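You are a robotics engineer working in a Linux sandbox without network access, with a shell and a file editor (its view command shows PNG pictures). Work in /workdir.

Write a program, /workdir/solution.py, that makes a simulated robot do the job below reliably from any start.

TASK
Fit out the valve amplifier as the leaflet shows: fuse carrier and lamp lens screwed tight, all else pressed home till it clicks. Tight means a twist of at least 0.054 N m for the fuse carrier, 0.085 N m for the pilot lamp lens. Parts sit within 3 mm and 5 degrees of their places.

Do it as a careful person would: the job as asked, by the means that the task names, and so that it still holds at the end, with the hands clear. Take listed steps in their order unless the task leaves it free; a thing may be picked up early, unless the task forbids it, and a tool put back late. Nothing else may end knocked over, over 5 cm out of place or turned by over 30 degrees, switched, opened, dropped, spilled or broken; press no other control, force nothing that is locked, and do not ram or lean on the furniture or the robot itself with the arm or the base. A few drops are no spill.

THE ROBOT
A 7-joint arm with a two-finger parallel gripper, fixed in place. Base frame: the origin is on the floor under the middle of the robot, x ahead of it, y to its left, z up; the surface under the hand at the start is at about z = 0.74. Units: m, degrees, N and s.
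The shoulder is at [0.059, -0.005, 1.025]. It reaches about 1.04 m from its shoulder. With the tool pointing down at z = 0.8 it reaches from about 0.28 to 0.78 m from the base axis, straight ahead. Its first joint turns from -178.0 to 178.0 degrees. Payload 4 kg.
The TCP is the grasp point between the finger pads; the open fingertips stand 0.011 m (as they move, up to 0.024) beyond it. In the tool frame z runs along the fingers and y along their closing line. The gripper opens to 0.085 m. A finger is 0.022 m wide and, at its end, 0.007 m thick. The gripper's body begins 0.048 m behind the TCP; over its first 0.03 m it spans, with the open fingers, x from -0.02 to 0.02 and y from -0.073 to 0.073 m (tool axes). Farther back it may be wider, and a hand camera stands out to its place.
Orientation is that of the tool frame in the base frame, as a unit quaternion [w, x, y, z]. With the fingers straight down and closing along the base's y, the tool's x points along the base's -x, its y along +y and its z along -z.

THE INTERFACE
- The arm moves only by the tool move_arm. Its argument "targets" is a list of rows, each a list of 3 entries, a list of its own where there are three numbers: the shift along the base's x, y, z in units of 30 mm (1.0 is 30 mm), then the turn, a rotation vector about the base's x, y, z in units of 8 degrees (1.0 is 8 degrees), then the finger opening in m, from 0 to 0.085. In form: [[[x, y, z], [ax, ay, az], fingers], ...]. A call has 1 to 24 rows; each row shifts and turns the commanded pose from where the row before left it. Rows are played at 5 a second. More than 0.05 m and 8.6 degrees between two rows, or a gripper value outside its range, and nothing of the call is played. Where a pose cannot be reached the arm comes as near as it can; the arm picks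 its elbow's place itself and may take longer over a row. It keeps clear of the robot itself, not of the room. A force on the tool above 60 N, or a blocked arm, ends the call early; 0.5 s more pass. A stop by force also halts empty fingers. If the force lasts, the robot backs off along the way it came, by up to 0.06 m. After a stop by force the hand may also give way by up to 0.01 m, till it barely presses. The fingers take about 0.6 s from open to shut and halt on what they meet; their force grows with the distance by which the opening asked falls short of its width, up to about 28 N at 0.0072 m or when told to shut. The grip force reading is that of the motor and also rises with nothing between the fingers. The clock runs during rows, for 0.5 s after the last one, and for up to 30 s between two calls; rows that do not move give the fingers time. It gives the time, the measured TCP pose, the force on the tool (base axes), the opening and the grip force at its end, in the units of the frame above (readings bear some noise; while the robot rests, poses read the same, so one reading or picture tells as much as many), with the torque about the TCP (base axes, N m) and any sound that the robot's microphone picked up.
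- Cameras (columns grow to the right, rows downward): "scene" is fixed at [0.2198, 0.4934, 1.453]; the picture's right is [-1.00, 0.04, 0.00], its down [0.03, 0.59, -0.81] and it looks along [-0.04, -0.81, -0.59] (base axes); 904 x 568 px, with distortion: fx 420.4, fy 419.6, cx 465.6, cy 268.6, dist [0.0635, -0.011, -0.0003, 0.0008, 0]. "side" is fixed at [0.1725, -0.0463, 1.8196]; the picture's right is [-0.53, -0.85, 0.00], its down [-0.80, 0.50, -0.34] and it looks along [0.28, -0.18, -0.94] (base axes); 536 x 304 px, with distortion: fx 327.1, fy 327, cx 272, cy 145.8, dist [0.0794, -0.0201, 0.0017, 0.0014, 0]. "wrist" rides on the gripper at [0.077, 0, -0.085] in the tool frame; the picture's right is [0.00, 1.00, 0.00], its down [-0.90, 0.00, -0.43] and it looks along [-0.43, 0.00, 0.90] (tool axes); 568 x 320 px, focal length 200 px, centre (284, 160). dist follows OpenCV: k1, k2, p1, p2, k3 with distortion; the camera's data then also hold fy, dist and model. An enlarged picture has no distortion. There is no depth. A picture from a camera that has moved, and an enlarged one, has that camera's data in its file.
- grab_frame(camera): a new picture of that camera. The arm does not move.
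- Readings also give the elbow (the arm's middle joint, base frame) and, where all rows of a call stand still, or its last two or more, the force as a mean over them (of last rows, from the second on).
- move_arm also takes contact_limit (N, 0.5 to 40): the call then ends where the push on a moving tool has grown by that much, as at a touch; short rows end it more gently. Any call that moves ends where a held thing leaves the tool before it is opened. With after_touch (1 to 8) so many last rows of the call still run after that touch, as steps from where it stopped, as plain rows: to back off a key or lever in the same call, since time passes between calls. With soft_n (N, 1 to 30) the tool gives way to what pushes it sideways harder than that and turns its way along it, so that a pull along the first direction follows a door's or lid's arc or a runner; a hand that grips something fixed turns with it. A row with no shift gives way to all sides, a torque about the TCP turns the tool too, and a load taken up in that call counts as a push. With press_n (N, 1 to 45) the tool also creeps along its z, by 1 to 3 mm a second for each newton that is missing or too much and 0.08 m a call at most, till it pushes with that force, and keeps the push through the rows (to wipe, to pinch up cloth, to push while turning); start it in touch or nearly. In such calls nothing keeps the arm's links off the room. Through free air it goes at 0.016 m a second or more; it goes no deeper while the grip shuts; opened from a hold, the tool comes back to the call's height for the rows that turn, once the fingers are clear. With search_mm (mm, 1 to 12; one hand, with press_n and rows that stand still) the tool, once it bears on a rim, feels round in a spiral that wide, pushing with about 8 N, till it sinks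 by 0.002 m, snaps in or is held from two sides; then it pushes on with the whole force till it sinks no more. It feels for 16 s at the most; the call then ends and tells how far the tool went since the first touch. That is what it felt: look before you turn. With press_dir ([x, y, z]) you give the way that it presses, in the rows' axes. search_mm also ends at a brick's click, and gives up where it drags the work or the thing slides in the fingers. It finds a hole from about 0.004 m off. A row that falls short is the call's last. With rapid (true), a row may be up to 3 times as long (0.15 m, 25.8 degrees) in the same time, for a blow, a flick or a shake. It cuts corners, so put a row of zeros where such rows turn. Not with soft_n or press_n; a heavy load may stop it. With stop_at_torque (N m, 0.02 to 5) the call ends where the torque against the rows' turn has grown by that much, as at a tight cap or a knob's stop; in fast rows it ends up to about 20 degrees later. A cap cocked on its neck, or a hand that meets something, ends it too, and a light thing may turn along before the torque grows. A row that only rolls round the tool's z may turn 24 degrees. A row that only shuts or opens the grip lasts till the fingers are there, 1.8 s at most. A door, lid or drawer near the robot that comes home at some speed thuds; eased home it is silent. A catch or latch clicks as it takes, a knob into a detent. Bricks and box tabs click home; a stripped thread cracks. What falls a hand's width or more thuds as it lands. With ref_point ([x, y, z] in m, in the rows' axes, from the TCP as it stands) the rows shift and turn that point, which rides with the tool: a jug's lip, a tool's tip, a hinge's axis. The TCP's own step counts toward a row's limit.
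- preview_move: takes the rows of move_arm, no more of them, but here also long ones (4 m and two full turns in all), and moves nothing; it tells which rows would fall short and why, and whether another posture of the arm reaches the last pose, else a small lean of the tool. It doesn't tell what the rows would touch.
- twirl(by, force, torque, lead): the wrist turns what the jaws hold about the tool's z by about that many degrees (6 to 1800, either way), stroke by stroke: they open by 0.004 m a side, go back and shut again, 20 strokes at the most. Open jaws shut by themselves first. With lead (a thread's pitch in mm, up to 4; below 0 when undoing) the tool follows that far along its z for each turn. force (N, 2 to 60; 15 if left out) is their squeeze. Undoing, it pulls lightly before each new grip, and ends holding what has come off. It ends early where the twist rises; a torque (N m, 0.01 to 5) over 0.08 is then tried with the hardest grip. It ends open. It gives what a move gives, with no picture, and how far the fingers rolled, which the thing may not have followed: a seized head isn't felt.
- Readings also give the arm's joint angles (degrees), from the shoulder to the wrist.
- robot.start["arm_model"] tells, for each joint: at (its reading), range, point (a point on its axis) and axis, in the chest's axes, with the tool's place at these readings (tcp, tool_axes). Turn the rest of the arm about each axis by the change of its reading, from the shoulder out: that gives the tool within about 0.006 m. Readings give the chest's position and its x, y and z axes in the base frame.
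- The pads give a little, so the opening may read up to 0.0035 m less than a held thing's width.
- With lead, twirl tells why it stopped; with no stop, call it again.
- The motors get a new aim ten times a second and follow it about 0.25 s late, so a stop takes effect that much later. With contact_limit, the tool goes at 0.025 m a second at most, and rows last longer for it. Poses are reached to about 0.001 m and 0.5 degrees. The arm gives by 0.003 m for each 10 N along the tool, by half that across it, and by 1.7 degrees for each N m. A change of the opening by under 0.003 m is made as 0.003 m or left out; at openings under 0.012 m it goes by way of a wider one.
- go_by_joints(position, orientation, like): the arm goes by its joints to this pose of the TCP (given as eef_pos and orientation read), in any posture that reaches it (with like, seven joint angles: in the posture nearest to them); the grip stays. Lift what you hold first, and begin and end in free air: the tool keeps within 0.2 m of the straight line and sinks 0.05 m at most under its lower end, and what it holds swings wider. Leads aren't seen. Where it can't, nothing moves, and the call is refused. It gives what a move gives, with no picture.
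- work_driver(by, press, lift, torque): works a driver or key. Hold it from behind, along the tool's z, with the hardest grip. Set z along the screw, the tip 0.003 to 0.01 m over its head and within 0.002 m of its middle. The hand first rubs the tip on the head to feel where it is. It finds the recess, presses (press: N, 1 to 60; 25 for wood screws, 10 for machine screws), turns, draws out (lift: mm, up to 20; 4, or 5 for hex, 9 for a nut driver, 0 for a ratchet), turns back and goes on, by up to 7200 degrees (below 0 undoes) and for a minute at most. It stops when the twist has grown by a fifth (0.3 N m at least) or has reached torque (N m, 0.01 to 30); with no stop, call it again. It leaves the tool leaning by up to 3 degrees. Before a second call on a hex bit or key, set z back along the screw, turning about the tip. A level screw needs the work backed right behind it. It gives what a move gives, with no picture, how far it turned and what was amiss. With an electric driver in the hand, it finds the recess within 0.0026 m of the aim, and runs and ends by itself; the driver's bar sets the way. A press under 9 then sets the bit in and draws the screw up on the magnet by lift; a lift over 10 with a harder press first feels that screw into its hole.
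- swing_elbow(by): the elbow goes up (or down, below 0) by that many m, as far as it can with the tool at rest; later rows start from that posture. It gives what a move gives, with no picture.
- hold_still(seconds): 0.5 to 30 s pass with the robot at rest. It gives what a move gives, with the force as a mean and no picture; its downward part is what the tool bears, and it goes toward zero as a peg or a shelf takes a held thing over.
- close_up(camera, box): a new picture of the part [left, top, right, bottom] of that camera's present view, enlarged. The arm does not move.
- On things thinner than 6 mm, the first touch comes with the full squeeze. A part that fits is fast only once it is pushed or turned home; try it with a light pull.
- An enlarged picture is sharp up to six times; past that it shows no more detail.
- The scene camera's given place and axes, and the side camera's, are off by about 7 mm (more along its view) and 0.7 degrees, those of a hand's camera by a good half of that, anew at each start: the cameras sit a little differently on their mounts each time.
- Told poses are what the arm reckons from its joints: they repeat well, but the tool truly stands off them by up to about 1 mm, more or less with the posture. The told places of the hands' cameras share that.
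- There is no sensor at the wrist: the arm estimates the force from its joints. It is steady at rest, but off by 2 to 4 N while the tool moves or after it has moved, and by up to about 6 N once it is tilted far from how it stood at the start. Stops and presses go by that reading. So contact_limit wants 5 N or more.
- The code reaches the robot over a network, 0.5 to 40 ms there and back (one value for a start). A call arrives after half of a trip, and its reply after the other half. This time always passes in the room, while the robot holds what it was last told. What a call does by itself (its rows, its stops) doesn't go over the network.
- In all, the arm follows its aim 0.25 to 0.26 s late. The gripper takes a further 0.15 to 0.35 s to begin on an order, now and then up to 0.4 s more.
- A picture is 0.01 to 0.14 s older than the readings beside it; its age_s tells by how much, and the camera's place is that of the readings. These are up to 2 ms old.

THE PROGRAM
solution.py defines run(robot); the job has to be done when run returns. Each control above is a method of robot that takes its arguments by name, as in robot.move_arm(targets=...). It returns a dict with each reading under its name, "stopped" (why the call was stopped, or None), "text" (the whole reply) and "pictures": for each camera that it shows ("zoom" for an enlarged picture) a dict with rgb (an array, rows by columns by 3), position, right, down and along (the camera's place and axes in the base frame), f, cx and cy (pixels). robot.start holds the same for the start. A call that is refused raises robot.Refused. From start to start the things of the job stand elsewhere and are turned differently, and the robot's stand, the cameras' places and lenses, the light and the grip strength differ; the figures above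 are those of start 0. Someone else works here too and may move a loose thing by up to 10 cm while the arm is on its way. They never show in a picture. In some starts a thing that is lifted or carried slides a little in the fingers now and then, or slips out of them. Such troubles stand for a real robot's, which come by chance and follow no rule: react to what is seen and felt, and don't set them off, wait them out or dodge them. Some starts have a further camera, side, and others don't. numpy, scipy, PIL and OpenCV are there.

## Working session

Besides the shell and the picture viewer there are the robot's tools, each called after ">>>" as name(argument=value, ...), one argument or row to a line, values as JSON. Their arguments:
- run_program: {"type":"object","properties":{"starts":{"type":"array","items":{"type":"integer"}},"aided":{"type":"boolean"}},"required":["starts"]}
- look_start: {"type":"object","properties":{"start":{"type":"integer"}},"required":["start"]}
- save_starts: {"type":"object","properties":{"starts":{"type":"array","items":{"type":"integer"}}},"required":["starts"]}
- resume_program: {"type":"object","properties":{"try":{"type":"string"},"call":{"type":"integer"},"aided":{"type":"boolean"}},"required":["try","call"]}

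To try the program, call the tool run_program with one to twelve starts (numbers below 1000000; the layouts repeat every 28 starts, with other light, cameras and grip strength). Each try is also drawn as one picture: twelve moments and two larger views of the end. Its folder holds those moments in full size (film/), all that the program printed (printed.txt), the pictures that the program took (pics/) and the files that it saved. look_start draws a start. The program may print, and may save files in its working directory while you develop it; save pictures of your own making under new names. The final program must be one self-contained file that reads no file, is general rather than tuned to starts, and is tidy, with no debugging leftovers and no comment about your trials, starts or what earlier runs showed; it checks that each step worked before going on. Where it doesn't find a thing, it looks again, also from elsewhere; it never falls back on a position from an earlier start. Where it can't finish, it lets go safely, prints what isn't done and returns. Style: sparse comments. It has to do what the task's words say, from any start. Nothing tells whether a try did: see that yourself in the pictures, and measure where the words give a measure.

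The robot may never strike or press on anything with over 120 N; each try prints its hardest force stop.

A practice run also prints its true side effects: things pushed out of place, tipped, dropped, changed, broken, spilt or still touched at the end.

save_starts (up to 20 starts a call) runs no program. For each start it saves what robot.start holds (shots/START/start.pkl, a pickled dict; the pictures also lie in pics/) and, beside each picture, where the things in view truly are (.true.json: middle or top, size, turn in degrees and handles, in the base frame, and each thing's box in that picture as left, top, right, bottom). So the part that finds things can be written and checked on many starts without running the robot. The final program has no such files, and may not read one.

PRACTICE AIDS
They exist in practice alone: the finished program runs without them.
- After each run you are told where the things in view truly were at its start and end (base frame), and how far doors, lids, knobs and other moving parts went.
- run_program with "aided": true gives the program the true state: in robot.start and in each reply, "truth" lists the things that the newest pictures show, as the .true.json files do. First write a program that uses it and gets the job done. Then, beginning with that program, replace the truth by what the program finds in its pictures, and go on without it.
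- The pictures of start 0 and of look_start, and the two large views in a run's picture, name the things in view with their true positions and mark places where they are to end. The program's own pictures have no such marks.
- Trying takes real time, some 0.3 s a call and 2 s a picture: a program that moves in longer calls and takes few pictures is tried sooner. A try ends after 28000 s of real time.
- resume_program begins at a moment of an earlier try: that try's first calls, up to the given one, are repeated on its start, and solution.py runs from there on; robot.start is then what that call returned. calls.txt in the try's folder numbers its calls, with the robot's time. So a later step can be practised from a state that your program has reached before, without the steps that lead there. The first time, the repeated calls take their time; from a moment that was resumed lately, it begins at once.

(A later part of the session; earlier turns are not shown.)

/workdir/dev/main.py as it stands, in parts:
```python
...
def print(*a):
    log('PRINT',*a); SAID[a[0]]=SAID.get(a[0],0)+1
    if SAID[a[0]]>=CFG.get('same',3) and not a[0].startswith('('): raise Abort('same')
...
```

```bash
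cd /workdir; cat > dev/t26.py <<'E'
import glob,re,sys
# insertion table for a kind
for d in sorted(glob.glob(f'/workdir/runs/{sys.argv[1]}*')):
    L=open(d+'/log.txt').read().split('\n'); seat=''; on=False
    for l in L:
        if l.startswith('== seat'): seat=l.split()[2]; name=l
        if not seat or sys.argv[2] not in name: continue
        if l.startswith('  take'): tk=' '.join(l.split()[1:4])
        if l.startswith('  hover'): hv=l; P=[float(x) for x in re.search(r'\[(.*?)\]',l)[1].split()]
        if l.startswith('  held'):
            on=True; s=f"{d.split('/')[-1].replace('_start','s')} s{seat} {tk} az{hv.split()[-1]} "+re.search(r'before (err.*?)\|',l+'|')[1].replace('tilt ','t') if 'before err' in l else f'{d[-8:]} s{seat} {tk}'; seq=[]; continue
        if on and l.startswith('    c'):
            m=re.search(r'p \[(.*?)\] F \[(.*?)\] w ([\d.]+)',l)
            if not m: continue
            p=[float(x) for x in m[1].split()]; F=[float(x) for x in m[2].split()]
            if p[2]-P[2]>20 and seq or (seq and float(m[3])>w+2): on=False; print(s,' '.join(seq)); continue
            w=float(m[3]); seq.append(('S' if 'search' in l else '')+f"{p[2]-P[2]:.0f}/{F[2]:.0f}"+('*' if 'snap' in l else '')+(f"({p[0]-P[0]:.1f},{p[1]-P[1]:.1f})" if 'search' in l or 'snap' in l else ''))
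E
python3 dev/t26.py 017 "small valve" | sed 's/  */ /g' | cut -c1-210
```

```text
017s0 s8 tilt 0 cam- az105 err [ 0.3 -1.7 0.9] t0.4/1 6/1 6/3 6/6 5/8 5/9 4/11 4/12 3/15 -0/12*(0.4,-0.5) -0/-0
017s0 s9 tilt 0 cam- az105 err [-0.1 -1.7 0.2] t0.2/0 6/0 6/3 5/5 5/7 5/9 4/11 3/13 3/15 -1/12*(0.3,-0.6) -1/0
017s0 s10 tilt 15 cam+ az105 err [ 0. -1.5 1. ] t0.4/0 6/2 6/3 6/6 6/8 5/10 4/12 4/14 3/15 -0/13*(0.5,-0.3) -0/1
017s11 s8 tilt 0 cam- az105 err [-0.2 0.4 0.3] t0.3/0 8/1 8/4 7/5 7/6 6/8 6/10 5/11 4/13 4/15 4/17 0/16*(-0.2,-0.8) 0/3
017s11 s9 tilt 0 cam- az105 err [-0.2 0.1 0.5] t0.2/1 8/1 7/4 6/5 6/8 6/11 6/12 4/13 4/15 3/17 0/16*(-0.3,-0.8) 0/3
017s11 s10 tilt 15 cam+ az105 err [ 0.2 -0.1 0.9] t0.1/0 7/1 7/4 6/6 6/9 6/12 5/12 4/14 4/16 0/14*(-0.3,-1.0) 1/2
017s12 s8 tilt 0 cam- az105 err [ 1.9 -1. -1.3] t0.4/0 6/3 6/5 5/5 5/8 4/10 3/12 3/13 2/16 -1/14*(0.0,-1.0) -1/1
017s12 s9 tilt 0 cam- az105 err [ 1.8 -0.9 1. ] t0.3/1 8/2 8/4 7/6 6/8 6/10 6/12 5/12 4/13 4/15 0/14*(-0.1,-0.8) 0/-2
017s12 s10 tilt 0 cam- az90 err [ 1.2 -1.3 1.4] t0.1/1 9/2 8/2 8/4 7/6 7/7 6/10 5/12 4/14 4/16 1/13*(-0.3,-0.2) 1/1
017s13 s8 tilt 0 cam- az105 err [-0.1 0.2 0.4] t0.4/0 7/-0 6/2 6/4 6/6 5/7 5/11 4/11 4/12 3/15 -0/13*(-0.5,-0.7) -0/0
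017s13 s9 tilt 0 cam- az105 err [-0.3 0.2 0.9] t0.2/0 7/0 7/4 6/5 6/7 6/8 5/10 4/12 4/14 4/16 0/15*(-0.4,-0.8) 0/1
017s13 s10 tilt 15 cam+ az90 err [0. 0.4 0.7] t0.2/0 8/-1 8/2 7/3 6/4 6/6 6/9 5/9 4/11 4/14 3/15 0/13*(0.1,-1.2) 0/-1
017s3 s8 tilt 0 cam- az105 err [ 0.1 -0.5 -0.3] t0.2/0 7/2 7/5 6/6 5/7 5/10 5/13 4/14 3/15 3/17 -0/18*(-0.1,-0.7) -0/5
017s3 s9 tilt 0 cam- az105 err [ 0.1 -0.7 0.2] t0.1/0 7/2 6/4 6/7 6/8 5/10 4/12 3/13 3/15 -0/14*(-0.3,-0.6) -0/3
017s3 s10 tilt 0 cam- az90 err [ 0.4 -0.2 0. ] t0.2/1 8/2 7/4 6/6 6/8 5/11 4/11 4/14 4/16 -0/14*(-0.7,-0.9) -0/2
017s4 s8 tilt 0 cam- az105 err [ 0.4 -0.6 -0.3] t0.1/1 6/2 6/3 6/6 6/7 6/8 5/11 4/13 4/14 4/15 0/14*(-0.4,-0.3) 0/0
017s4 s9 tilt 0 cam- az105 err [ 0. -1. -0.1] t0.1/1 7/0 7/2 6/5 6/7 6/8 4/10 4/12 3/14 0/12*(0.0,-0.4) 0/0
017s4 s10 tilt 15 cam+ az105 err [ 0.3 -0.8 -0.9] t0.3/1 7/0 7/2 7/5 6/7 6/9 6/0 S6/6(0.8,-1.6)
017s4 s10 tilt 75 cam+ az75 err [ 0.3 2.2 -3.1] t0.3/179 9/-2 8/-0 7/1 6/2 2/-2 1/1 1/4 1/6 1/9 1/12 1/14 1/17 0/20 0/22 0/26 0/29 0/32 -0/34 0/-1
017s4 s10 tilt 0 cam- az105 err [ 0.2 -0.4 0.9] t0.1/178 5/1 5/4 5/7 5/10 5/12 5/14 5/17 5/20 5/22 5/25 5/28 5/30 5/32 4/34 4/35 2/36 2/1
017s5 s8 tilt 0 cam- az105 err [-0.2 -0.2 -0.1] t0.2/1 6/1 6/4 6/5 5/8 5/10 4/12 3/13 3/16 -1/13*(-0.5,-0.8) -1/1
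017s5 s9 tilt 4 cam+ az105 err [ 0.5 -0.3 -1.1] t0.3/1 5/2 5/4 5/7 4/9 4/11 3/13 2/13 2/15 -2/14*(-0.5,-0.9) -2/2
017s5 s10 tilt 0 cam- az105 err [ 0.3 0.1 -0. ] t0.2/1 7/1 7/3 6/4 6/6 5/9 5/10 4/12 3/15 -0/12*(-0.4,-1.1) 0/3
017s6 s8 tilt 0 cam- az105 err [ 0.5 -1. 0.5] t0.3/1 9/2 9/5 9/6 8/7 8/10 9/2 S7/8(-0.4,-4.4) 16/-2
017s6 s8 tilt 4 cam+ az135 err [ 0.4 -0.4 -0.3] t0.4/0 6/1 6/4 6/7 5/8 5/11 4/11 4/12 3/15 3/16 -0/14*(0.3,-0.6) -0/1
017s6 s9 tilt 15 cam+ az105 err [-0.5 -0.8 1. ] t0.2/0 7/1 6/4 6/5 6/7 5/10 5/11 4/12 4/14 3/16 0/14*(-0.4,-0.9) 0/0
017s6 s10 tilt 75 cam+ az75 err [0.1 1.9 1.5] t0.1/1 7/2 7/4 6/6 6/8 6/10 5/11 4/13 4/15 0/13*(-0.6,0.9) 0/1
017s7 s8 tilt 0 cam- az105 err [-0.3 -1.3 -0.1] t0.4/1 6/-0 6/1 6/4 5/5 5/6 5/8 4/10 3/12 3/13 -0/12*(0.3,-0.4) -0/-0
017s7 s9 tilt 0 cam- az105 err [-0. -0.7 0.1] t0.2/0 6/4 6/6 4/8 4/11 3/12 -0/12*(0.4,-0.5) -0/-3
017s7 s10 tilt 15 cam+ az90 err [-0.7 -1. 0.1] t0.3/1 7/-1 7/1 6/3 6/5 6/7 5/9 4/10 4/11 3/14 -0/10*(0.0,-0.7) -0/-2
017s8 s8 tilt 0 cam- az105 err [ 0.9 -1.1 0.4] t0.1/1 8/1 7/3 7/4 6/6 6/8 5/10 4/11 4/13 3/15 -0/13*(-0.1,-0.8) -0/2
017s8 s9 tilt 0 cam- az105 err [ 0.7 -1.4 -1.1] t0.3/0 6/1 6/3 6/5 6/7 5/9 4/10 3/12 3/13 -1/11*(-0.8,-1.1) -1/0
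017s8 s10 tilt 15 cam+ az105 err [ 0.2 -0.7 0.3] t0.1/0 8/-0 8/3 7/4 6/5 6/7 5/10 5/10 4/12 3/14 3/16 -0/14*(-0.9,-1.2) -0/-2
```

```bash
cd /workdir; for k in shield rectifier power handle; do python3 dev/t26.py 017 "$k" | sed 's/  */ /g; s/017//; s/tilt /T/; s/ az[-0-9]* err//' | cut -c1-190; echo; done
```

```text
s0 s11 T45 cam+ [-0.7 -0.6 0.6] t0.2/0 17/1 17/3 17/5 17/8 17/10 17/-0 S1/7(-0.1,0.1)
s0 s12 T30 cam- [-0.6 -0. 2.3] t0.1/1 3/0 3/2 3/4 3/7 3/10 3/12 3/15 3/18 2/17*(-0.1,0.7) 2/-1
s0 s13 T30 cam+ [-0.5 -0.8 1.5] t0.3/180 57/1
s0 s13 T30 cam- [ 0.2 -0.8 0.7] t0.3/0 17/-0 17/2 12/-2 11/-1 8/-0 7/-0 5/2 3/1 2/3 2/6 1/8 1/10 1/13 1/15 1/18 -0/19*(0.4,0.5) -0/2
s11 s11 T30 cam- [0. 0.4 0.6] t0.2/1 17/1 17/3 17/6 17/9 17/11 17/-1 S1/6(1.1,-2.0)
s11 s11 T0 cam- [-0.1 0.6 -0.2] t0.2/0 16/1 14/1 12/1 10/0 8/2 6/1 3/2 2/0 1/3 0/6 0/8 0/10 0/12 0/15 0/17 0/18 0/22 -4/18*(-0.3,-1.3) -4/-1
s11 s12 T60 cam+ [ 0.1 0.7 -0.5] t0.2/0 16/-1 16/1 12/-1 10/0 7/-0 7/-1 4/-2 2/-2 1/1 0/4 0/5 0/8 0/11 0/14 0/17 -1/18*(0.0,-0.6) -1/-2
s11 s13 T75 cam+ [1.1 1.6 0.4] t0.2/1 2/1 2/4 2/6 2/9 1/12 1/16 1/18 0/20*(0.0,-0.4) 0/0
s12 s11 T0 cam- [ 1.6 -1.5 0.8] t0.2/0 2/1 2/4 2/7 2/10 2/12 2/14 2/17 2/18 1/21*(-0.4,-0.8) 1/1
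s12 s12 T30 cam- [-0.1 0.4 -0.1] t0.4/0 16/3 16/4 16/7 16/11 16/2 S1/7(-2.7,1.0) 0/4 0/6 0/8 0/10 0/12 0/16 -1/18*(-2.0,0.2) -1/-1
s12 s13 T60 cam+ [ 1.8 -0.3 -1.9] t0.2/1 15/-1 13/-1 11/-2 9/0 7/-1 6/-0 3/-1 1/-1 -0/2 -0/4 -1/6 -1/8 -1/12 -1/16 -1/18 -2/18*(0.1,0.6) -2/-0
s13 s11 T30 cam- [ 0.3 0.9 -0.1] t0.3/1 1/1 1/3 1/5 1/8 1/10 1/13 0/15 0/18 0/18 -1/20*(-0.3,-0.3) -1/0
s13 s12 T75 cam+ [ 0.2 0.9 -0.5] t0.4/0 1/4 1/6 0/9 0/11 0/14 0/16 -1/18*(-0.2,-0.3) -1/-0
s13 s13 T30 cam- [-0.1 0.8 -0.6] t0.4/1 1/5 1/6 1/8 1/11 1/13 1/16 1/17 -0/20*(-0.8,-0.8) -0/0
s3 s11 T45 cam+ [0.6 0.1 1. ] t0.1/0 2/3 2/5 2/8 2/11 2/14 2/16 2/16 1/19*(-0.2,-0.7) 1/-1
s3 s12 T60 cam- [-0.6 -0.8 2. ] t0.1/179 58/3
s3 s12 T30 cam- [-0.5 0.2 -0.6] t0.5/1 1/5 1/8 1/10 1/13 1/15 1/18 1/20 0/22*(-0.7,-0.2) 0/5
s3 s13 T60 cam+ [-0.6 0.1 0.2] t0.1/0 2/4 1/6 1/9 1/12 1/15 0/18*(-0.7,-0.3) 0/-1
s5 s11 T60 cam+ [-0. 0.9 -0.8] t0.5/1 1/5 1/8 1/11 1/12 1/15 0/19 0/21 -1/22*(-0.2,-0.3) -1/0
s5 s12 T30 cam- [-0.1 1.4 0.5] t0.4/0 2/2 2/4 2/8 2/10 2/12 2/15 2/17 2/18 0/18*(-0.5,0.1) 0/1
s5 s13 T30 cam- [-0.2 0.6 3. ] t0.5/180 59/2
s5 s13 T30 cam- [ 0.6 0.2 -0.7] t0.3/0 16/-3 14/-1 12/-0 10/0 8/1 6/-1 4/-1 2/-1 1/1 1/5 1/8 1/10 1/12 0/15 0/16 -1/19*(0.1,-0.7) -1/1
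s6 s11 T0 cam- [-0.5 -0.4 -0.4] t0.3/0 16/1 16/3 16/5 16/7 16/10 16/-0 S1/7(0.4,-1.1) 1/4 1/6 1/9 0/11 0/13 0/14 0/17 -1/19*(0.1,-1.2) -1/-1
s6 s12 T75 cam+ [-0.2 2.4 -2.1] t0.2/3 15/2 15/4 15/6 15/10 15/12 15/1 S-1/7(-1.6,1.2) -1/3 -1/6 -1/8 -1/11 -1/13 -1/16 -1/18 -3/18*(-0.7,1.2) -3/0
s6 s13 T75 cam+ [-0.2 0.7 -1.1] t0.2/0 15/2 15/4 15/7 15/9 15/11 15/1 S-1/7(-1.9,-0.3) -1/6 -1/7 -1/10 -2/13 -2/14 -2/16 -3/18 -4/19*(-1.4,-0.1) -4/2
s7 s11 T0 cam- [-0.1 -1. -0.6] t0.0/0 16/-2 16/2 16/4 10/-0 8/-1 5/-1 4/-1 2/-1 1/1 1/4 1/6 1/9 1/11 1/13 1/16 0/17 -0/18*(0.1,-0.5) -0/-3
s7 s12 T30 cam- [ 0.1 -0.2 1.7] t0.2/0 18/-1 16/-2 13/-2 12/-2 9/-1 8/-2 5/-1 4/-0 3/2 3/5 3/7 2/9 2/12 2/13 2/16 1/17*(0.2,0.7) 1/0
s7 s13 T60 cam- [-1.1 0.1 1.3] t0.1/0 3/-2 3/0 3/2 2/5 2/6 2/9 2/9 2/13 1/15*(0.3,-0.2) 1/-4
s8 s11 T75 cam+ [1.1 0. 0.1] t0.4/0 1/5 1/8 1/10 1/13 1/16 1/17 -0/18*(-0.6,-0.1) -0/2
s8 s12 T0 cam- [0.3 0. 0.3] t0.4/0 17/-0 17/3 17/6 17/8 17/10 17/13 17/0 S1/6(-2.1,-0.5) 1/4 1/6 1/9 1/10 1/13 1/16 1/18 0/19*(-1.2,-0.9) 0/0
s8 s13 T45 cam- [0.6 0.1 1.8] t0.1/180 58/0
s8 s13 T30 cam- [ 0.2 0.1 -0.3] t0.2/0 17/-0 17/2 13/-2 10/-1 8/-1 6/-1 4/-0 2/-0 1/2 1/6 1/7 1/9 1/12 1/15 1/17 0/20*(-0.1,-0.4) 0/2

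s0 s14 T15 cam+ [-0.4 -1.4 -0.2] t0.2/0 9/2 9/4 9/6 8/8 5/7 5/9 5/11 4/14 4/16 4/17 4/19 3/20 -1/17*(0.2,0.4) -1/2
s11 s14 T15 cam+ [-0.2 0.3 0.6] t0.4/1 7/-4 7/-1 7/3 7/4 6/6 6/8 6/10 6/11 5/13 5/15 4/16 4/18 4/20 0/18*(-0.4,0.4) 0/-6
s12 s14 T30 cam- [ 2. -0.6 2.4] t0.2/1 9/-3 10/-0 10/4 9/4 9/6 8/7 8/10 7/11 7/12 7/14 6/17 6/19 2/16*(0.0,-0.1) 2/-4
s13 s14 T60 cam+ [0.2 0.3 1.5] t0.4/1 12/2 11/4 11/6 10/7 7/7 7/9 7/10 6/12 6/13 6/15 5/17 5/18 5/20 0/17*(-0.4,-0.1) 0/2
s3 s14 T0 cam- [-0. 0.1 0.4] t0.4/1 10/3 10/6 9/6 9/9 6/7 6/8 5/11 5/12 5/14 4/16 4/19 4/20 -0/18*(-0.5,-0.1) -0/3
s5 s14 T15 cam+ [ 0.1 0.5 -0.9] t0.4/1 10/0 10/2 9/4 9/5 8/8 5/8 5/10 5/12 5/14 4/15 4/17 4/20 4/21 -1/17*(-0.3,-0.1) -1/1
s6 s14 T15 cam+ [-0.8 -0.3 -1.6] t0.3/4 11/1 11/3 11/5 11/7 11/9 11/12 11/1 S4/7(-4.6,-1.5) 4/4 4/5 4/7 4/9 4/10 3/12 3/14 3/16 3/17 2/18 -2/17*(-2.5,-0.8) -2/2
s7 s14 T15 cam+ [-0.1 -0.2 -0.8] t0.2/3 9/-3 9/-1 9/1 8/2 8/4 5/4 5/6 4/6 4/8 4/10 3/12 3/12 3/15 3/16 2/16 -2/16*(1.4,0.7) -2/-3
s8 s14 T15 cam+ [ 0.6 -0.5 -1.3] t0.2/0 9/0 9/4 8/5 7/8 4/5 4/8 4/9 4/11 4/13 3/14 3/16 3/17 -2/14*(-0.1,0.5) -2/-1

s0 s15 T30 cam- [ 0.1 -0.4 0.1] t0.2/0 9/2 9/4 9/6 8/8 6/8 5/9 5/13 4/14 4/16 4/18 -0/16*(0.3,0.2) -0/1
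s0 s16 T30 cam- [-0.5 0. 0.6] t0.3/1 9/2 9/4 9/7 6/6 6/8 5/11 5/13 4/15 4/17 4/20 -0/16*(-0.7,0.1) -0/1
s11 s15 T4 cam+ [-0. -0.1 0.1] t0.3/1 7/-3 8/-0 8/4 7/5 6/7 6/10 5/11 5/14 4/17 4/18 4/20 -0/16*(-0.3,-1.0) 0/-4
s11 s16 T30 cam- [0.8 0.9 1.5] t0.1/0 10/-4 10/-1 10/3 8/4 8/7 7/9 7/11 6/14 6/16 6/19 2/13*(0.4,-1.0) 2/-3
s12 s15 T15 cam+ [ 1. -1.8 1.6] t0.4/0 10/-4 10/-0 10/3 9/6 8/8 8/8 7/10 7/12 6/15 6/17 6/18 5/20 1/16*(-0.6,-0.5) 1/-3
s12 s16 T75 cam- [-0. 0.9 0.8] t0.3/1 7/-4 8/-1 8/2 8/5 7/7 6/9 6/11 6/13 5/16 5/18 1/17*(-0.7,0.7) 1/-3
s13 s15 T30 cam- [-0.6 0.1 -0.3] t0.1/1 9/1 9/4 9/6 6/4 6/7 5/8 5/10 4/13 4/14 4/16 3/19 -1/15*(-1.0,-0.7) -1/1
s13 s16 T75 cam- [-0.6 0.6 -0.6] t0.3/2 9/1 9/4 9/6 8/7 6/7 6/10 5/12 4/15 4/16 4/19 3/21 -0/19*(0.3,-1.1) -0/2
s3 s15 T0 cam- [-0.1 -0. 0.8] t0.3/0 12/1 11/4 11/6 10/8 7/8 7/10 7/12 6/14 6/17 6/20 5/22 1/18*(-0.9,-0.4) 1/2
s3 s16 T30 cam- [-0.6 -0.5 0.1] t0.1/1 7/-1 8/1 8/4 8/6 6/8 6/10 6/12 5/14 5/16 4/19 4/21 3/23 -0/20*(-1.3,-0.6) -0/-1
s5 s15 T15 cam+ [-0.2 0.7 0.5] t0.2/1 12/-2 11/3 11/4 10/6 7/6 7/8 7/9 6/12 6/14 5/16 5/19 5/20 0/17*(-0.5,-0.5) 0/2
s5 s16 T45 cam+ [-0.8 1.1 1.3] t0.2/1 11/2 11/4 10/7 9/8 7/8 6/10 6/14 6/15 5/18 4/19 4/22 0/18*(-0.1,-0.1) 0/3
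s6 s15 T75 cam+ [0.2 0.2 1.5] t0.3/1 8/-4 9/1 8/4 7/6 7/7 6/10 6/11 6/14 5/16 5/18 4/21 0/18*(-0.3,-0.2) 0/-2
s6 s16 T30 cam- [0.9 0.5 0.4] t0.4/1 8/-2 8/-1 8/4 7/6 6/8 6/9 6/12 5/15 5/15 4/18 4/21 0/16*(-0.3,-0.1) 0/-4
s7 s15 T45 cam- [-0.7 0.3 -0.7] t0.4/0 9/-1 10/-0 9/2 8/4 6/4 6/7 5/8 5/11 4/13 4/15 4/16 3/18 -0/18*(-0.8,0.2) -0/0
s7 s16 T75 cam+ [-0.8 0.6 1.2] t0.3/1 8/-7 8/-2 8/2 7/3 7/6 6/7 6/10 5/10 5/13 5/15 4/16 0/16*(0.2,-0.2) 0/-4
s8 s15 T4 cam+ [ 0.4 -0.7 1.2] t0.2/0 12/0 11/4 11/5 10/7 7/7 7/9 7/11 6/12 6/14 5/17 5/18 1/16*(-0.9,-0.9) 1/1
s8 s16 T30 cam+ [ 0.5 -1.1 0.9] t0.1/0 12/1 12/4 11/5 10/7 7/6 7/8 7/11 6/13 6/15 5/17 5/19 1/16*(-0.7,-1.3) 1/-1

7_start0 s17 T0 cam- 1/5 1/7 1/9 1/12 1/14 1/15 -1/17*(0.1,0.1) -1/2
7_start0 s18 T0 cam+ 1/4 1/6 1/8 1/11 1/13 -0/15*(-0.1,-0.2) -0/-4
_start11 s17 T0 cam- 2/3 2/6 2/8 2/10 2/12 1/14 0/16*(-0.3,-0.9) 0/-1
_start11 s18 T0 cam+ 1/4 1/6 1/9 1/12 1/13 0/14*(-0.2,0.1) 0/-1
_start12 s17 T0 cam- 3/1 3/4 3/7 3/9 3/12 2/14 2/15*(-0.8,-1.2) 1/2
_start12 s18 T0 cam+ 0/4 0/6 0/9 0/10 0/12 0/13 0/15 -1/16*(-0.8,-0.9) -1/1
_start13 s17 T20 cam+ 2/5 2/6 2/8 2/10 1/12 1/14 -0/15*(-0.4,0.0) -0/1
_start13 s18 T25 cam- 1/2 1/6 1/8 1/10 1/12 -0/13*(-0.8,0.5) -0/1
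7_start3 s17 T0 cam+ 1/3 1/6 1/9 1/11 1/14 1/16 1/17 -0/18*(-0.4,0.0) -0/2
7_start3 s18 T0 cam+ 1/6 1/7 1/9 1/12 1/14 1/16 -0/19*(-0.5,0.1) -0/2
7_start5 s17 T0 cam- -1/2 -3/0 -3/4 -3/1
7_start5 s18 T0 cam+ 1/2 1/4 1/7 1/9 1/12 1/14 0/16*(-0.6,-0.5) 0/2
7_start6 s17 T20 cam+ 1/5 1/7 1/9 1/11 1/12 1/14 -0/15*(-0.6,-0.2) -0/0
7_start7 s17 T0 cam- 2/2 2/3 1/6 1/9 1/11 1/13 0/14*(-0.5,-0.2) 0/-0
7_start7 s18 T20 cam+ 0/0 0/3 0/5 0/7 0/9 0/11 -1/11*(-0.3,-0.4) -1/-7
7_start8 s17 T0 cam- 1/3 1/5 1/8 1/10 1/12 1/14 0/15*(-1.0,-0.1) -0/0
7_start8 s18 T0 cam- 1/2 1/5 1/8 1/10 1/13 0/14*(-1.1,-0.4) 0/-2
```

```bash
cd /workdir; dev/L 017_start13 "seat 1 " "held #" 170 | sed 's/J \[[^]]*\]//' | cut -c1-175 | head -34; for s in "017_start5|seat 7 " "017_start4|seat 7 " "017_start13|seat 18 "; do r=${s%%|*}; f=${s##*|}; sed -n "/$f/,/done #/p" runs/$r/log.txt | grep -v "^    c\|^       " | cut -c1-170; done
```

```text
== seat 1 fuse carrier FUSE call 30 sim 53 real 66
c31 t58 19  p [ 495.8 -110.7  798.9] F [ 0.7 -0.  -0.6] w 25.6  
c33 t59 swing_elbow  {'by': 0.15} p [ 495.8 -110.3  798.9] F [ 0.5  0.4 -0.1] w 25.6  ['out of reach, approached as far as the arm can: row
c34 t64 20  p [458.1 -69.1 867.2] F [ 1.5 -1.7 -1.7] w 25.6  
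c36 t67 15  p [372.1 -32.6 836.5] F [1.7 0.6 0. ] w 25.6  
  examine #5 fuse carrie [449.8  12.3 749.2] az  -48 tilt  90.3 sc 0.33 err [1.3 1.  0.5] tilt 90.3/90 moved [ 0.4 -0.5  1.5] 10
  take tilt 130 cam+ w 18 open 73 h 42 lean  40 cost 6.8 at [453.9  11.8 767.9]
c38 t70 1  p [372.1 -32.6 836.5] F [ 1.6  0.6 -0.1] w 73.3  
c39 t76 24  p [441.8  13.5 782.5] F [ 1.2 -0.4 -1.5] w 73.3  
c40 t77 1  p [441.7  13.6 782.5] F [ 1.2 -0.4 -1.7] w 73.3  
  confirm #6 region 0.39 off [ 0.2 -0.7 -0.6] edge 0.32 off [-0.2 -0.2  0. ] err [1.3 1.  0.5] tilt 90.3/90
c42 t78 4 {'contact_limit': 8} p [453.7  10.8 767.8] F [ 1.8  0.4 -0.6] w 73.3  
c43 t80 1  p [454.   12.  768.5] F [ 1.7  0.3 -0.7] w 24.5  
c44 t81 1  p [454.   12.  768.5] F [ 1.5  0.4 -0.9] w 73.3  
c45 t83 5  p [441.1  13.3 783.5] F [ 2.2 -0.5 -1.5] w 73.3  
PRINT fuse carrier, FUSE: the fingers missed the fuse carrier
  survey
c46 t86 15  p [186.9  31.5 929.4] F [ 1.6 -0.6 -0.9] w 73.3  
c48 t89 11  p [301.7  -1.6 992.4] F [ 0.6 -0.1  0.2] w 73.3  
c50 t94 19  p [ 409.9 -163.3  897. ] F [ 1.5 -0.7  0.1] w 73.3  
c52 t96 swing_elbow  {'by': 0.15} p [ 409.8 -163.3  896.3] F [ 3.4 -0.6  0.3] w 73.3  ['out of reach, approached as far as the arm can: 
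c53 t102 22  p [ 389.5 -188.5  994.8] F [0.  1.3 0.6] w 73.3  
c55 t103 swing_elbow  {'by': 0.15} p [ 390.1 -187.5  995.5] F [0.4 0.2 0.2] w 73.3  ['out of reach, approached as far as the arm can: row 1
c56 t107 17  p [ 328.2 -172.6 1000.8] F [ 1.7  0.5 -1.7] w 73.3  
c58 t111 17  p [ 230.6 -191.8  980.6] F [ 2.7 -0.1 -0.5] w 73.3  
c60 t116 21  p [ 328.1 -363.7  929.1] F [ 2.2 -1.1 -0.6] w 73.3  
c62 t117 swing_elbow  {'by': 0.15} p [ 328.1 -363.7  929.2] F [ 2.5 -1.3 -1.3] w 73.3  ['out of reach, approached as far as the arm can
c63 t121 17  p [ 174.1 -212.   928.3] F [ 0.6 -0.4  1.3] w 73.3  
c65 t122 swing_elbow  {'by': 0.15} p [ 173.  -211.6  928.6] F [ 0.  -0.1  1. ] w 73.3  ['out of reach, approached as far as the arm can: r
c66 t126 16  p [  43.8 -375.5 1033.8] F [ 1.6  0.1 -0.9] w 73.3  
c68 t130 16  p [ -59.9 -212.   994.7] F [ 1.   1.6 -0.8] w 73.3  
c70 t131 swing_elbow  {'by': 0.15} p [ -59.9 -212.1  994.8] F [-0.   1.1 -1.4] w 73.3  ['out of reach, approached as far as the arm can: row
c71 t136 18  p [-130.  -191.7  896. ] F [-0.1  1.4  1.4] w 73.3  
c73 t137 swing_elbow  {'by': 0.15} p [-130.1 -191.6  896.3] F [-0.4  0.8  0.4] w 73.3  ['out of reach, approached as far as the arm can: 
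== seat 7 cream knob dial 5 call 301 sim 625 real 638
  examine #34 LOST cream knob  [ 376.9 -169.8  749.7] az   55 tilt   2.7 sc 0.47 err [50.7 35.1  0.8] tilt 2.7/0
PRINT cream knob, dial 5: a cream knob is not where it was
  survey
  survey #35 found 12/12
  examine #36 cream knob  [ 327.4 -204.6  748.4] az  139 tilt   0.0 sc 0.29 err [ 1.2  0.3 -0.5] tilt 0.0/0 moved [ 0.  -0.1 -1.6] 2
  take tilt   0 cam- w 19 open 35 h 8 lean   0 cost 1.0 at [ 327.4 -204.6  771.3]
  confirm #37 region 0.08 off [-0.7 -0.6  0.9] edge 0.30 off [-0.3 -0.2  0. ] err [ 1.2  0.3 -0.5] tilt 0.0/0
  hover [ 77.  -72.2 838.3] lean 0 az 90
  held #38 edge 0.17 foot shift [ 0.  -2.2  0.3] turn 7.8 | before err [ 0.2  1.3 -1.5] tilt 0.3/0 | after err [ 0.2  0.4 -1.3] tilt 8.0/0
  done #39 err [ 0.3  0.4 -0.4] tilt 0.0/0
== seat 7 cream knob dial 5 call 286 sim 624 real 607
  examine #35 cream knob  [ 214.5 -119.8  763. ] az   27 tilt   0.0 sc 0.23 err [-0.4 -2.1 -0.6] tilt 0.0/0 moved [-1.  -0.9 -0.4] 2
  take tilt   0 cam- w 19 open 35 h 8 lean   0 cost 1.0 at [ 214.5 -119.8  785.9]
  confirm #36 region -0.31 off [ 0.8 -0.9  0.2] edge 0.34 off [0.5 0.1 0. ] err [-0.4 -2.1 -0.6] tilt 0.0/0
PRINT cream knob, dial 5: a cream knob seems to have been moved
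  examine #37 cream knob  [ 214.4 -120.1  763.1] az   58 tilt   0.0 sc 0.21 err [-0.5 -2.4 -0.4] tilt 0.0/0 moved [-0.1 -0.3  0.1] 0
  take tilt   0 cam- w 19 open 35 h 8 lean   0 cost 1.0 at [ 214.4 -120.1  786. ]
  hover [ 77.  -72.  838.3] lean 0 az 120
  held #38 edge 0.38 foot shift [ 0.7 -1.2 -2.1] turn 2.2 | before err [ 0.2 -1.1 -0.3] tilt 0.2/1 | after err [ 0.7 -2.  -2.4] tilt 2.1/1
  done #39 err [-0.  -0.3 -1.1] tilt 0.0/0
== seat 18 handle right grommets call 717 sim 1397 real 1490
  examine #83 handle      [309.9  20.5 792.2] az  177 tilt   0.0 sc 0.33 no truth moved [-0.1  0.5  0.2] 0
  take tilt  20 cam+ w 12 open 28 h 55 lean  20 cost 0.7 at [309.9  14.9 836.2]
  confirm #84 region 0.18 off [0. 0. 0.] edge 0.11 off [ 0.  -3.6  0. ] no truth
PRINT handle, right grommets: a handle seems to have been moved
  examine #85 handle      [309.8  20.4 792. ] az   92 tilt   0.0 sc 0.34 no truth moved [-0.1 -0.2 -0.2] 0
  take tilt  25 cam- w 12 open 28 h 55 lean  25 cost 1.1 at [313.9  14.7 835.5]
  hover [170.   -6.3 873.4] lean 25 az -95
  held #86 edge 0.21 foot shift [-0.9 -1.6 -3.2] turn 2.6 | before no truth | after no truth
  done #87 no truth
```

```bash
cd /workdir; for k in bulb fuse lens ; do python3 dev/t26.py 017 "$k" | sed 's/  */ /g; s/017//; s/tilt /T/; s/ az[-0-9]* err//' | cut -c1-150; echo; done;  python3 dev/t26.py 017 knob | sed 's/  */ /g; s/017//; s/tilt /T/; s/ az[-0-9]* err//' | cut -c1-150 | awk 'NR%3==0 || /S/'; grep -h twirl runs/017_start{0,6}/log.txt | grep -v END | sed 's/J \[[^]]*\]//; s/.force.: 25, //' | cut -c1-330
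```

```text
s0 s0 T0 cam- [-0.1 -1.3 -0.5] t0.3/0 0/4 0/7 0/10 0/13 0/15 -1/17*(-0.4,-0.2) -1/-0
s11 s0 T0 cam- [ 0.7 1.9 -0.6] t0.1/2 0/3 0/8 -0/12 -0/14 -1/15*(-0.4,0.5) -1/2
s12 s0 T0 cam- [ 1. -0. -1.] t0.3/5 0/5 0/8 0/10 0/13 -1/14*(-0.4,0.6) -1/3
s13 s0 T4 cam+ [ 0.3 0.9 -1.5] t0.1/0 0/3 0/5 -0/8 -0/11 -0/12 -0/15 -1/16*(-0.5,0.0) -1/1
s3 s0 T0 cam- [ 0.9 0.8 -0.3] t0.2/2 1/5 0/8 0/10 0/13 -1/16*(-0.2,0.2) -1/2
s4 s0 T0 cam- [ 0.1 -0.4 0. ] t0.2/0 1/4 1/8 1/10 1/13 0/15*(-0.6,0.0) 0/-1
s5 s0 T0 cam- [-0.7 1. -1.1] t0.2/0 0/2 0/5 0/8 0/11 0/14 -1/16*(-1.0,0.2) -1/-0
s6 s0 T4 cam+ [ 0.5 0.6 -0.9] t0.0/5 0/2 0/5 0/7 -0/10 -1/11*(-0.3,0.3) -1/-2
s7 s0 T4 cam+ [-0.3 0. -1. ] t0.1/3 0/-0 0/3 -0/6 -0/8 -0/10 -0/13 -1/13*(-0.4,0.3) -1/-2
s8 s0 T0 cam- [ 0.1 0.6 -1.4] t0.3/0 0/2 0/5 0/8 0/11 0/14 -1/16*(-1.3,0.2) -1/1

s0 s1 T45 cam+ [ 0. -0.7 0.6] t0.3/2 3/1 3/3 3/6 3/8 3/10 3/12 3/1
s11 s1 T45 cam- [-0.2 0.4 1.4] t0.3/3 5/0 5/3 5/7 5/10 5/1
s12 s1 T45 cam+ [0.7 0.4 0.3] t0.4/1 4/1 4/3 4/6 4/9 4/11 4/1
s13 s1 T30 cam- [ 0.3 -0.5 0.2] t0.1/2 3/2 3/5 3/7 3/9 3/12 3/2
s3 s1 T60 cam+ [-0.1 0.6 0.9] t0.3/2 4/0 4/3 4/5 4/7 4/10 4/0
s4 s1 T45 cam- [-1.3 -1.7 1.4] t0.1/1 5/-1 5/1 5/4 5/6 5/8 5/-1
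s5 s1 T45 cam+ [-0.7 1.4 0.4] t0.3/1 4/2 4/4 4/7 4/10 3/12 3/14 4/0
s6 s1 T45 cam- [-0.5 0.2 0.8] t0.2/2 4/-0 4/2 4/4 4/7 3/8 3/10 4/-0
s7 s1 T15 cam+ [-0. -0.7 -0.5] t0.2/1 2/-2 2/0 2/3 2/5 2/6 2/9 2/11 2/-3
s8 s1 T45 cam- [0.6 0.8 1.2] t0.2/0 4/-1 5/2 4/4 4/7 4/10 5/-0

s0 s2 T0 cam- [-0.2 -1.4 0.5] t0.4/0 3/1 3/4 3/7 3/11
s11 s2 T0 cam- [-0.1 1.8 -2.9] t0.3/0 -0/3 -0/7 -0/11 -0/14
s12 s2 T30 cam- [0.6 0.2 0.9] t0.1/1 6/0 6/3 4/4 4/7 4/10 4/13 4/2
s13 s2 T0 cam- [-0.1 1. -0.2] t0.3/0 3/0 3/3 3/6 3/8 3/11
s3 s2 T0 cam- [ 0.3 0.5 -0.6] t0.2/0 2/2 2/6 2/9 2/12
s4 s2 T0 cam- [-0.4 0.9 -0.1] t0.4/1 3/0 3/4 3/7 3/10
s5 s2 T0 cam- [ 0.4 0.9 -0.3] t0.2/0 2/1 2/4 2/7 2/10
s6 s2 T0 cam- [ 0. -0.1 -0.3] t0.4/0 3/1 3/4 3/7 3/10 3/12
s7 s2 T0 cam- [-0.1 -0.8 -0.2] t0.3/0 2/-0 2/2 2/5 2/8 2/11
s8 s2 T0 cam- [0.4 0.7 0.5] t0.5/1 3/-0 3/3 3/7 3/11

s0 s5 T0 cam- [ 0.1 -1.4 0.4] t0.1/0 7/-0 5/0 3/1 1/1 1/4 1/7 1/9 -0/11*(0.3,-0.6) -0/-2
s11 s3 T0 cam- [-371.7 106.6 86.1] t0.2/0 0/3 0/6 0/8 -1/11*(-1.0,0.1) -1/0
s11 s6 T0 cam- [-0.8 0.8 0.1] t0.1/0 8/2 7/4 7/7 2/3 0/4 0/7 0/10 0/12 -0/13*(-0.6,0.0) -0/0
s12 s4 T0 cam- [ 1.2 -0. 0.6] t0.3/0 1/2*(-0.5,0.2) 1/-0
s12 s7 T0 cam- [49.2 -1.3 18.4] t0.1/0 7/2 6/1 3/2 2/2 1/3 1/6 1/9 -0/10*(-0.4,0.3) -0/0
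s13 s5 T0 cam- [-0.1 1.2 -0.2] t0.4/0 1/4 1/7 1/9 -0/9*(-0.5,0.3) -0/1
s3 s3 T0 cam- [-324.3 71.8 71.9] t0.3/0 0/5 0/6 0/9 -1/12*(-0.8,0.6) -1/2
s3 s6 T0 cam- [ 0.7 0.4 -0.5] t0.4/1 0/3 0/6 -0/9 -0/12 -1/13*(-0.5,0.2) -1/3
s4 s4 T0 cam- [ 0.3 -1.1 -0.7] t0.2/0 8/-1 7/2 4/-2 2/0 1/1 1/4 1/7 -0/8*(0.3,-1.1) -0/-0
s4 s7 T0 cam- [ 0.2 -1.1 -0.3] t0.2/1 8/2 6/1 4/2 2/2 1/4 1/7 1/10 0/11*(0.5,-0.5) 0/2
s5 s5 T0 cam- [-0.1 1. -1.5] t0.4/1 0/2 0/4 0/7 -0/10 -1/10*(-1.1,0.3) -1/-1
s6 s3 T0 cam- [ 0.5 -0.4 -0.4] t0.2/0 -0/-1*(-0.5,0.3) -0/-2
s6 s6 T0 cam- [-0.5 -0.3 -0.4] t0.4/0 0/2 0/5 0/8 -0/10*(-0.8,0.2) -0/-1
s7 s4 T0 cam- [ 0.1 -0.3 -0.8] t0.2/1 0/2 -0/4 -0/7 -1/10*(-0.6,0.4) -1/0
s7 s7 T0 cam- [-0.5 -0.4 -1.5] t0.2/0 0/-2 0/1 -0/3 -0/6 -1/9*(-0.7,0.2) -1/-2
s8 s5 T0 cam- [0.3 0.7 0.2] t0.1/0 1/4 1/8 1/10 -0/12*(-1.1,-0.2) -0/1
    c97 t244 twirl  {'by': 900, 'torque': 0.08, 'lead': 1.0} p [122.   66.9 837.2] F [-0.1  0.1  0.1] w 28.5  ['fingers rolled: 711.0', 'strokes: 7', 'stopped: the twist at the wrist rose to the torque asked for']
    c123 t343 twirl  {'by': 900, 'torque': 0.12, 'lead': 1.0} p [123.9 -71.7 837.1] F [ 0.7  0.3 -0.5] w 38.1  ['fingers rolled: 703.0', 'strokes: 6', 'stopped: the twist at the wrist rose to the torque asked for']
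    c150 t354 twirl  {'by': 900, 'torque': 0.08, 'lead': 1.0} p [121.   67.2 834.8] F [ 0.7 -0.7 -1.2] w 28.8  ['fingers rolled: 666.0', 'strokes: 6']
    c151 t367 twirl  {'by': 900, 'torque': 0.08, 'lead': 1.0} p [120.8  65.3 835.2] F [0.4 0.5 0.7] w 28.8  ['fingers rolled: 12.0', 'strokes: 2', 'stopped: the twist at the wrist rose to the torque asked for']
    c178 t466 twirl  {'by': 900, 'torque': 0.12, 'lead': 1.0} p [123.  -71.4 835.6] F [ 1.2  0.1 -0.5] w 37.6  ['fingers rolled: 692.0', 'strokes: 6', 'stopped: the twist at the wrist rose to the torque asked for']
```

```bash
cd /workdir; grep -h search_mm runs/01[2-7]*/log.txt | sed 's/.*J \[[^]]*\]//; s/the tool went since the first touch: \[[^]]*\]//' | sort | uniq -c | cut -c1-300; dev/L 017_start11 "seat 11 " "put_down" 200 | sed 's/J \[[^]]*\]//' | sed -n '/held #/,$p' | cut -c1-200; grep -h "stopped in row" runs/017_start0/log.txt | head -1 | cut -c100-400; cat dev/sim.py
```

```text
      4  ['', 'heard: snap', 'stopped in row 4: it sank and bears again, or is held from two sides; the commanded pose is now the measured one']
     15  ['', 'stopped in row 4: it sank and bears again, or is held from two sides; the commanded pose is now the measured one']
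     10  ['']
  held #52 edge 0.29 foot shift [-0.1 -0.2 -0.4] turn 0.4 | before err [0.  0.4 0.6] tilt 0.2/1 | after err [0.1 0.4 0.1] tilt 0.4/1
c443 t870 15 {'contact_limit': 6} p [-124.2  -21.4  871.1] F [-2.3 -2.7  0.6] w 27.3  ["stopped in row 13: touch; 
c444 t871 2  p [-124.2  -21.7  871.1] F [-1.4 -2.   3. ] w 27.3  
c445 t872 2  p [-124.2  -21.6  871.1] F [-0.9 -3.9  6.1] w 27.3  
c446 t873 2  p [-124.   -21.7  871.1] F [-1.2 -2.9  8.6] w 27.3  
c447 t874 2  p [-124.   -21.8  871.1] F [-2.1 -1.7 10.6] w 27.3  
c448 t875 3  p [-123.8  -22.8  870.9] F [-2.7 -3.1 -0.9] w 27.3  
c449 t893 4 {'press_n': 10, 'search_mm': 6} p [-122.9  -24.4  855.3] F [-2.4 -2.6  6.4] w 27.3  ['the tool went since the first touch: [-0.0022, 0.0002, -0.0004]']
c450 t896 11  p [-117.1  -26.5  911.7] F [-1.7 -2.  -2.5] w 27.3  
c451 t897 4  p [-122.4  -24.7  920.6] F [-2.  -3.  -1.8] w 27.3  
c452 t900 15 {'contact_limit': 6} p [-122.9  -25.   871.7] F [-1.8 -2.5  0.4] w 27.3  ["stopped in row 13: touch; 
c453 t901 2  p [-122.9  -24.8  871.6] F [-1.3 -3.   2.7] w 27.3  
c454 t902 2  p [-123.1  -24.8  871.5] F [-0.8 -4.1  5.4] w 27.3  
c455 t903 2  p [-123.1  -24.9  871.5] F [-0.4 -5.   8.1] w 27.3  
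c456 t904 2  p [-123.1  -24.9  871.4] F [-1.1 -6.  10.8] w 27.3  
c457 t905 3  p [-123.1  -24.7  871.4] F [-2.1 -2.4 -0.4] w 27.3  
c458 t923 4 {'press_n': 10, 'search_mm': 6} p [-123.8  -24.4  855.6] F [-3.2 -2.9  6.4] w 27.3  ['the tool went since the first touch: [-0.0001, 0.0003, -0.0002]']
c459 t926 11  p [-124.4  -26.6  914.5] F [-0.7 -1.8 -2.6] w 27.3  
c460 t927 3  p [-124.   -24.5  920.2] F [-1.6 -3.5 -2. ] w 27.3  
PRINT valve shield, ECC83 1: it does not find its way in
c461 t928 2  p [-124.   -24.5  920. ] F [-1.6 -3.5 -2.1] w 27.3  
  put_down
58, 44, 17, 107, 6, 42, -128] ["stopped in row 8: the force on the tool changed by as much as was asked; the commanded pose now lies on the row's line, as far along as the tool got"]
"""kinematic dry run: python3 dev/sim.py '[(parts layout, stand layout, seed)]'"""
exec(open('/workdir/dev/exp.py').read())
KN={k.name:k for k in ALL}
def gd(k): return f"tilt {k.grasp.tilt:3.0f} cam{'+' if k.grasp.r[2,0]>0 else '-'} w {k.grasp.width*1000:.0f} open {k.opening*1000:.0f} lean {angle_between(k.r[:,2],-UP):3.0f} cost {k.cost:.1f}"
class Sim:
    Refused=KeyError
    def __init__(s,n): s.start=start_of(n); s.rd={k:v for k,v in s.start.items() if k!='pictures'}; s.t=0
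    def set(s,p,r,w):
        A=s.F.arm; q,room=A.kin.inverse(p,r,s.rd['joint angles'][4])
        if room<-14: q,room=A.kin.inverse(p,r)
        s.rd=dict(s.rd,eef_pos=(A.origin+A.axes@p).tolist(),orientation=np.roll(Rotation.from_matrix(A.axes@r).as_quat(),1).tolist(),width=w,stopped=None,text='')
        s.rd['joint angles']=list(q); s.rd['fingers rolled']=700; return s.rd
    def move_arm(s,targets,**k):
        A=s.F.arm; p,r=A.p,A.r
        for sh,sp,w in targets:
            p=p+np.array(sh)@A.axes*0.03; r=Rotation.from_rotvec(np.array(sp)@A.axes*8,degrees=True).as_matrix()@r; s.t+=0.2
            if 'contact_limit' in k and A.load is not None and s.laying:
                p[2]+=max(0,TABLE-A.load.carried(p,r).skin()[:,2].min())
            s.set(p,r,w or s.gw)
        return s.rd
    def swing_elbow(s,by): return s.rd
    def twirl(s,**k): return dict(s.rd,text='rose to the torque')
def patch(cls,name,g):
    f=getattr(cls,name); setattr(cls,name,lambda s,*a,**k:g(f,s,*a,**k))
EV=[]
def ex(f,s,part):
    side=bearing(part.axis) if abs(part.axis[2])<0.9 else 0
    for sd in (side,45),(side+(90 if abs(side)>90 else -90),40),(side+180,45): s.eyes.go_and_see(part.middle,slant(*sd),0.2,0.07,part)
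    for seat in SEATS:
        if stands_in(part,seat): return part
    if part.axis[2]<0.9 and part.axis[2]>0.2 and getattr(part,'laid',0):
        b=part.moved(np.zeros(3),np.cross(part.axis,unit(part.axis*[1,1,0]))*1.02); b=b.moved((TABLE-b.skin()[:,2].min())*UP); s.world.loose[s.world.loose.index(part)]=b; return b
    return part
patch(Scout,'examine',ex); patch(Scout,'confirm',lambda *a:None); patch(Scout,'survey',lambda *a:None); patch(Eyes,'wrist',lambda *a,**k:None)
if hasattr(Scout,'in_hand'): patch(Scout,'in_hand',lambda *a:None)
def grip(f,s,part,pick):
    s.arm.robot.gw=pick.grasp.width
    if pick.cost>5 or '-v' in sys.argv: EV.append(f'grip {desc(part)[:-8]} {gd(pick)}')
    return f(s,part,pick)
patch(Hands,'grip',grip)
def push(f,s,*a): s.arm.snapped=True
patch(Hands,'push',push)
def pd(f,s):
    s.arm.robot.laying=True; b=f(s); s.arm.robot.laying=False; b.laid=1; EV.append('put '+desc(b)[:-8]); return b
patch(Hands,'put_down',pd)
def tr(f,s,*a,**k):
    ok=f(s,*a,**k)
    if not ok: EV.append('noway '+sys._getframe(2).f_code.co_name)
    return ok
patch(Mover,'travel',tr)
locate_bench=lambda *a:None
def print(*a): EV.append('!! '+a[0])
def scatter(W,seed):
    ch=np.random.default_rng(seed)
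    for i in ch.choice(len(W.loose),6,replace=False):
        old=W.loose[i]
        if old.kind is HANDLE: continue
        for _ in range(200):
            ax=UP if not old.kind.peg and ch.random()<0.4 else heading(ch.uniform(0,360)); m=old.middle+ch.uniform(0.03,0.1)*heading(ch.uniform(0,360))
            b=Part.about(old.kind,m,ax,0.3); b=b.moved((0.80-b.skin()[:,2].min())*UP)
            while W.distance(b.skin(),without=old).min()>0.0006 and b.middle[2]>0.7: b=b.moved(-MM*UP)
            low=b.skin()[:,2].min()
            if min(abs(low-TABLE),abs(low-BOARD))<0.0012 and rest_gaps(b.kind,b.middle[None],b.axis[None],W)[1][0]<0.003: W.loose[i]=b; break
if __name__=='__main__':
  import builtins
  for n,m,seed in eval(sys.argv[1]):
    R=Sim(m); F=R.F=Fitter(R); R.laying=False; o,yaw,F.eyes.mount=pickle.load(open(f'/workdir/dev/cal{m}.pkl','rb')); F.arm.set_bench(o,yaw); W=F.world
    F.arm.reading=R.set(np.array([0,-0.2,1.0]),hand_axes(90),0.085); F.arm.sync()
    W.loose=[Part(KN[k],f,a,s) for k,f,a,s in pickle.load(open(f'data/{n}/found.pkl','rb'))]; W.heaps=pickle.load(open(f'data/{n}/heap.pkl','rb')); W.unseen=[]; F.stale=False
    if seed: scatter(W,seed)
    EV.clear(); t0=time.time(); F.work()
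    builtins.print(f'== {n} {m} {seed} open {len(F.open_seats)} cpu {time.time()-t0:.0f} motion {R.t:.0f}',flush=True)
    for e,g in itertools.groupby(EV):
        c=len(list(g))
        if '-q' not in sys.argv or e[:2] in('!!',): builtins.print('   ',e,'x%d'%c if c>1 else '',flush=True)
```

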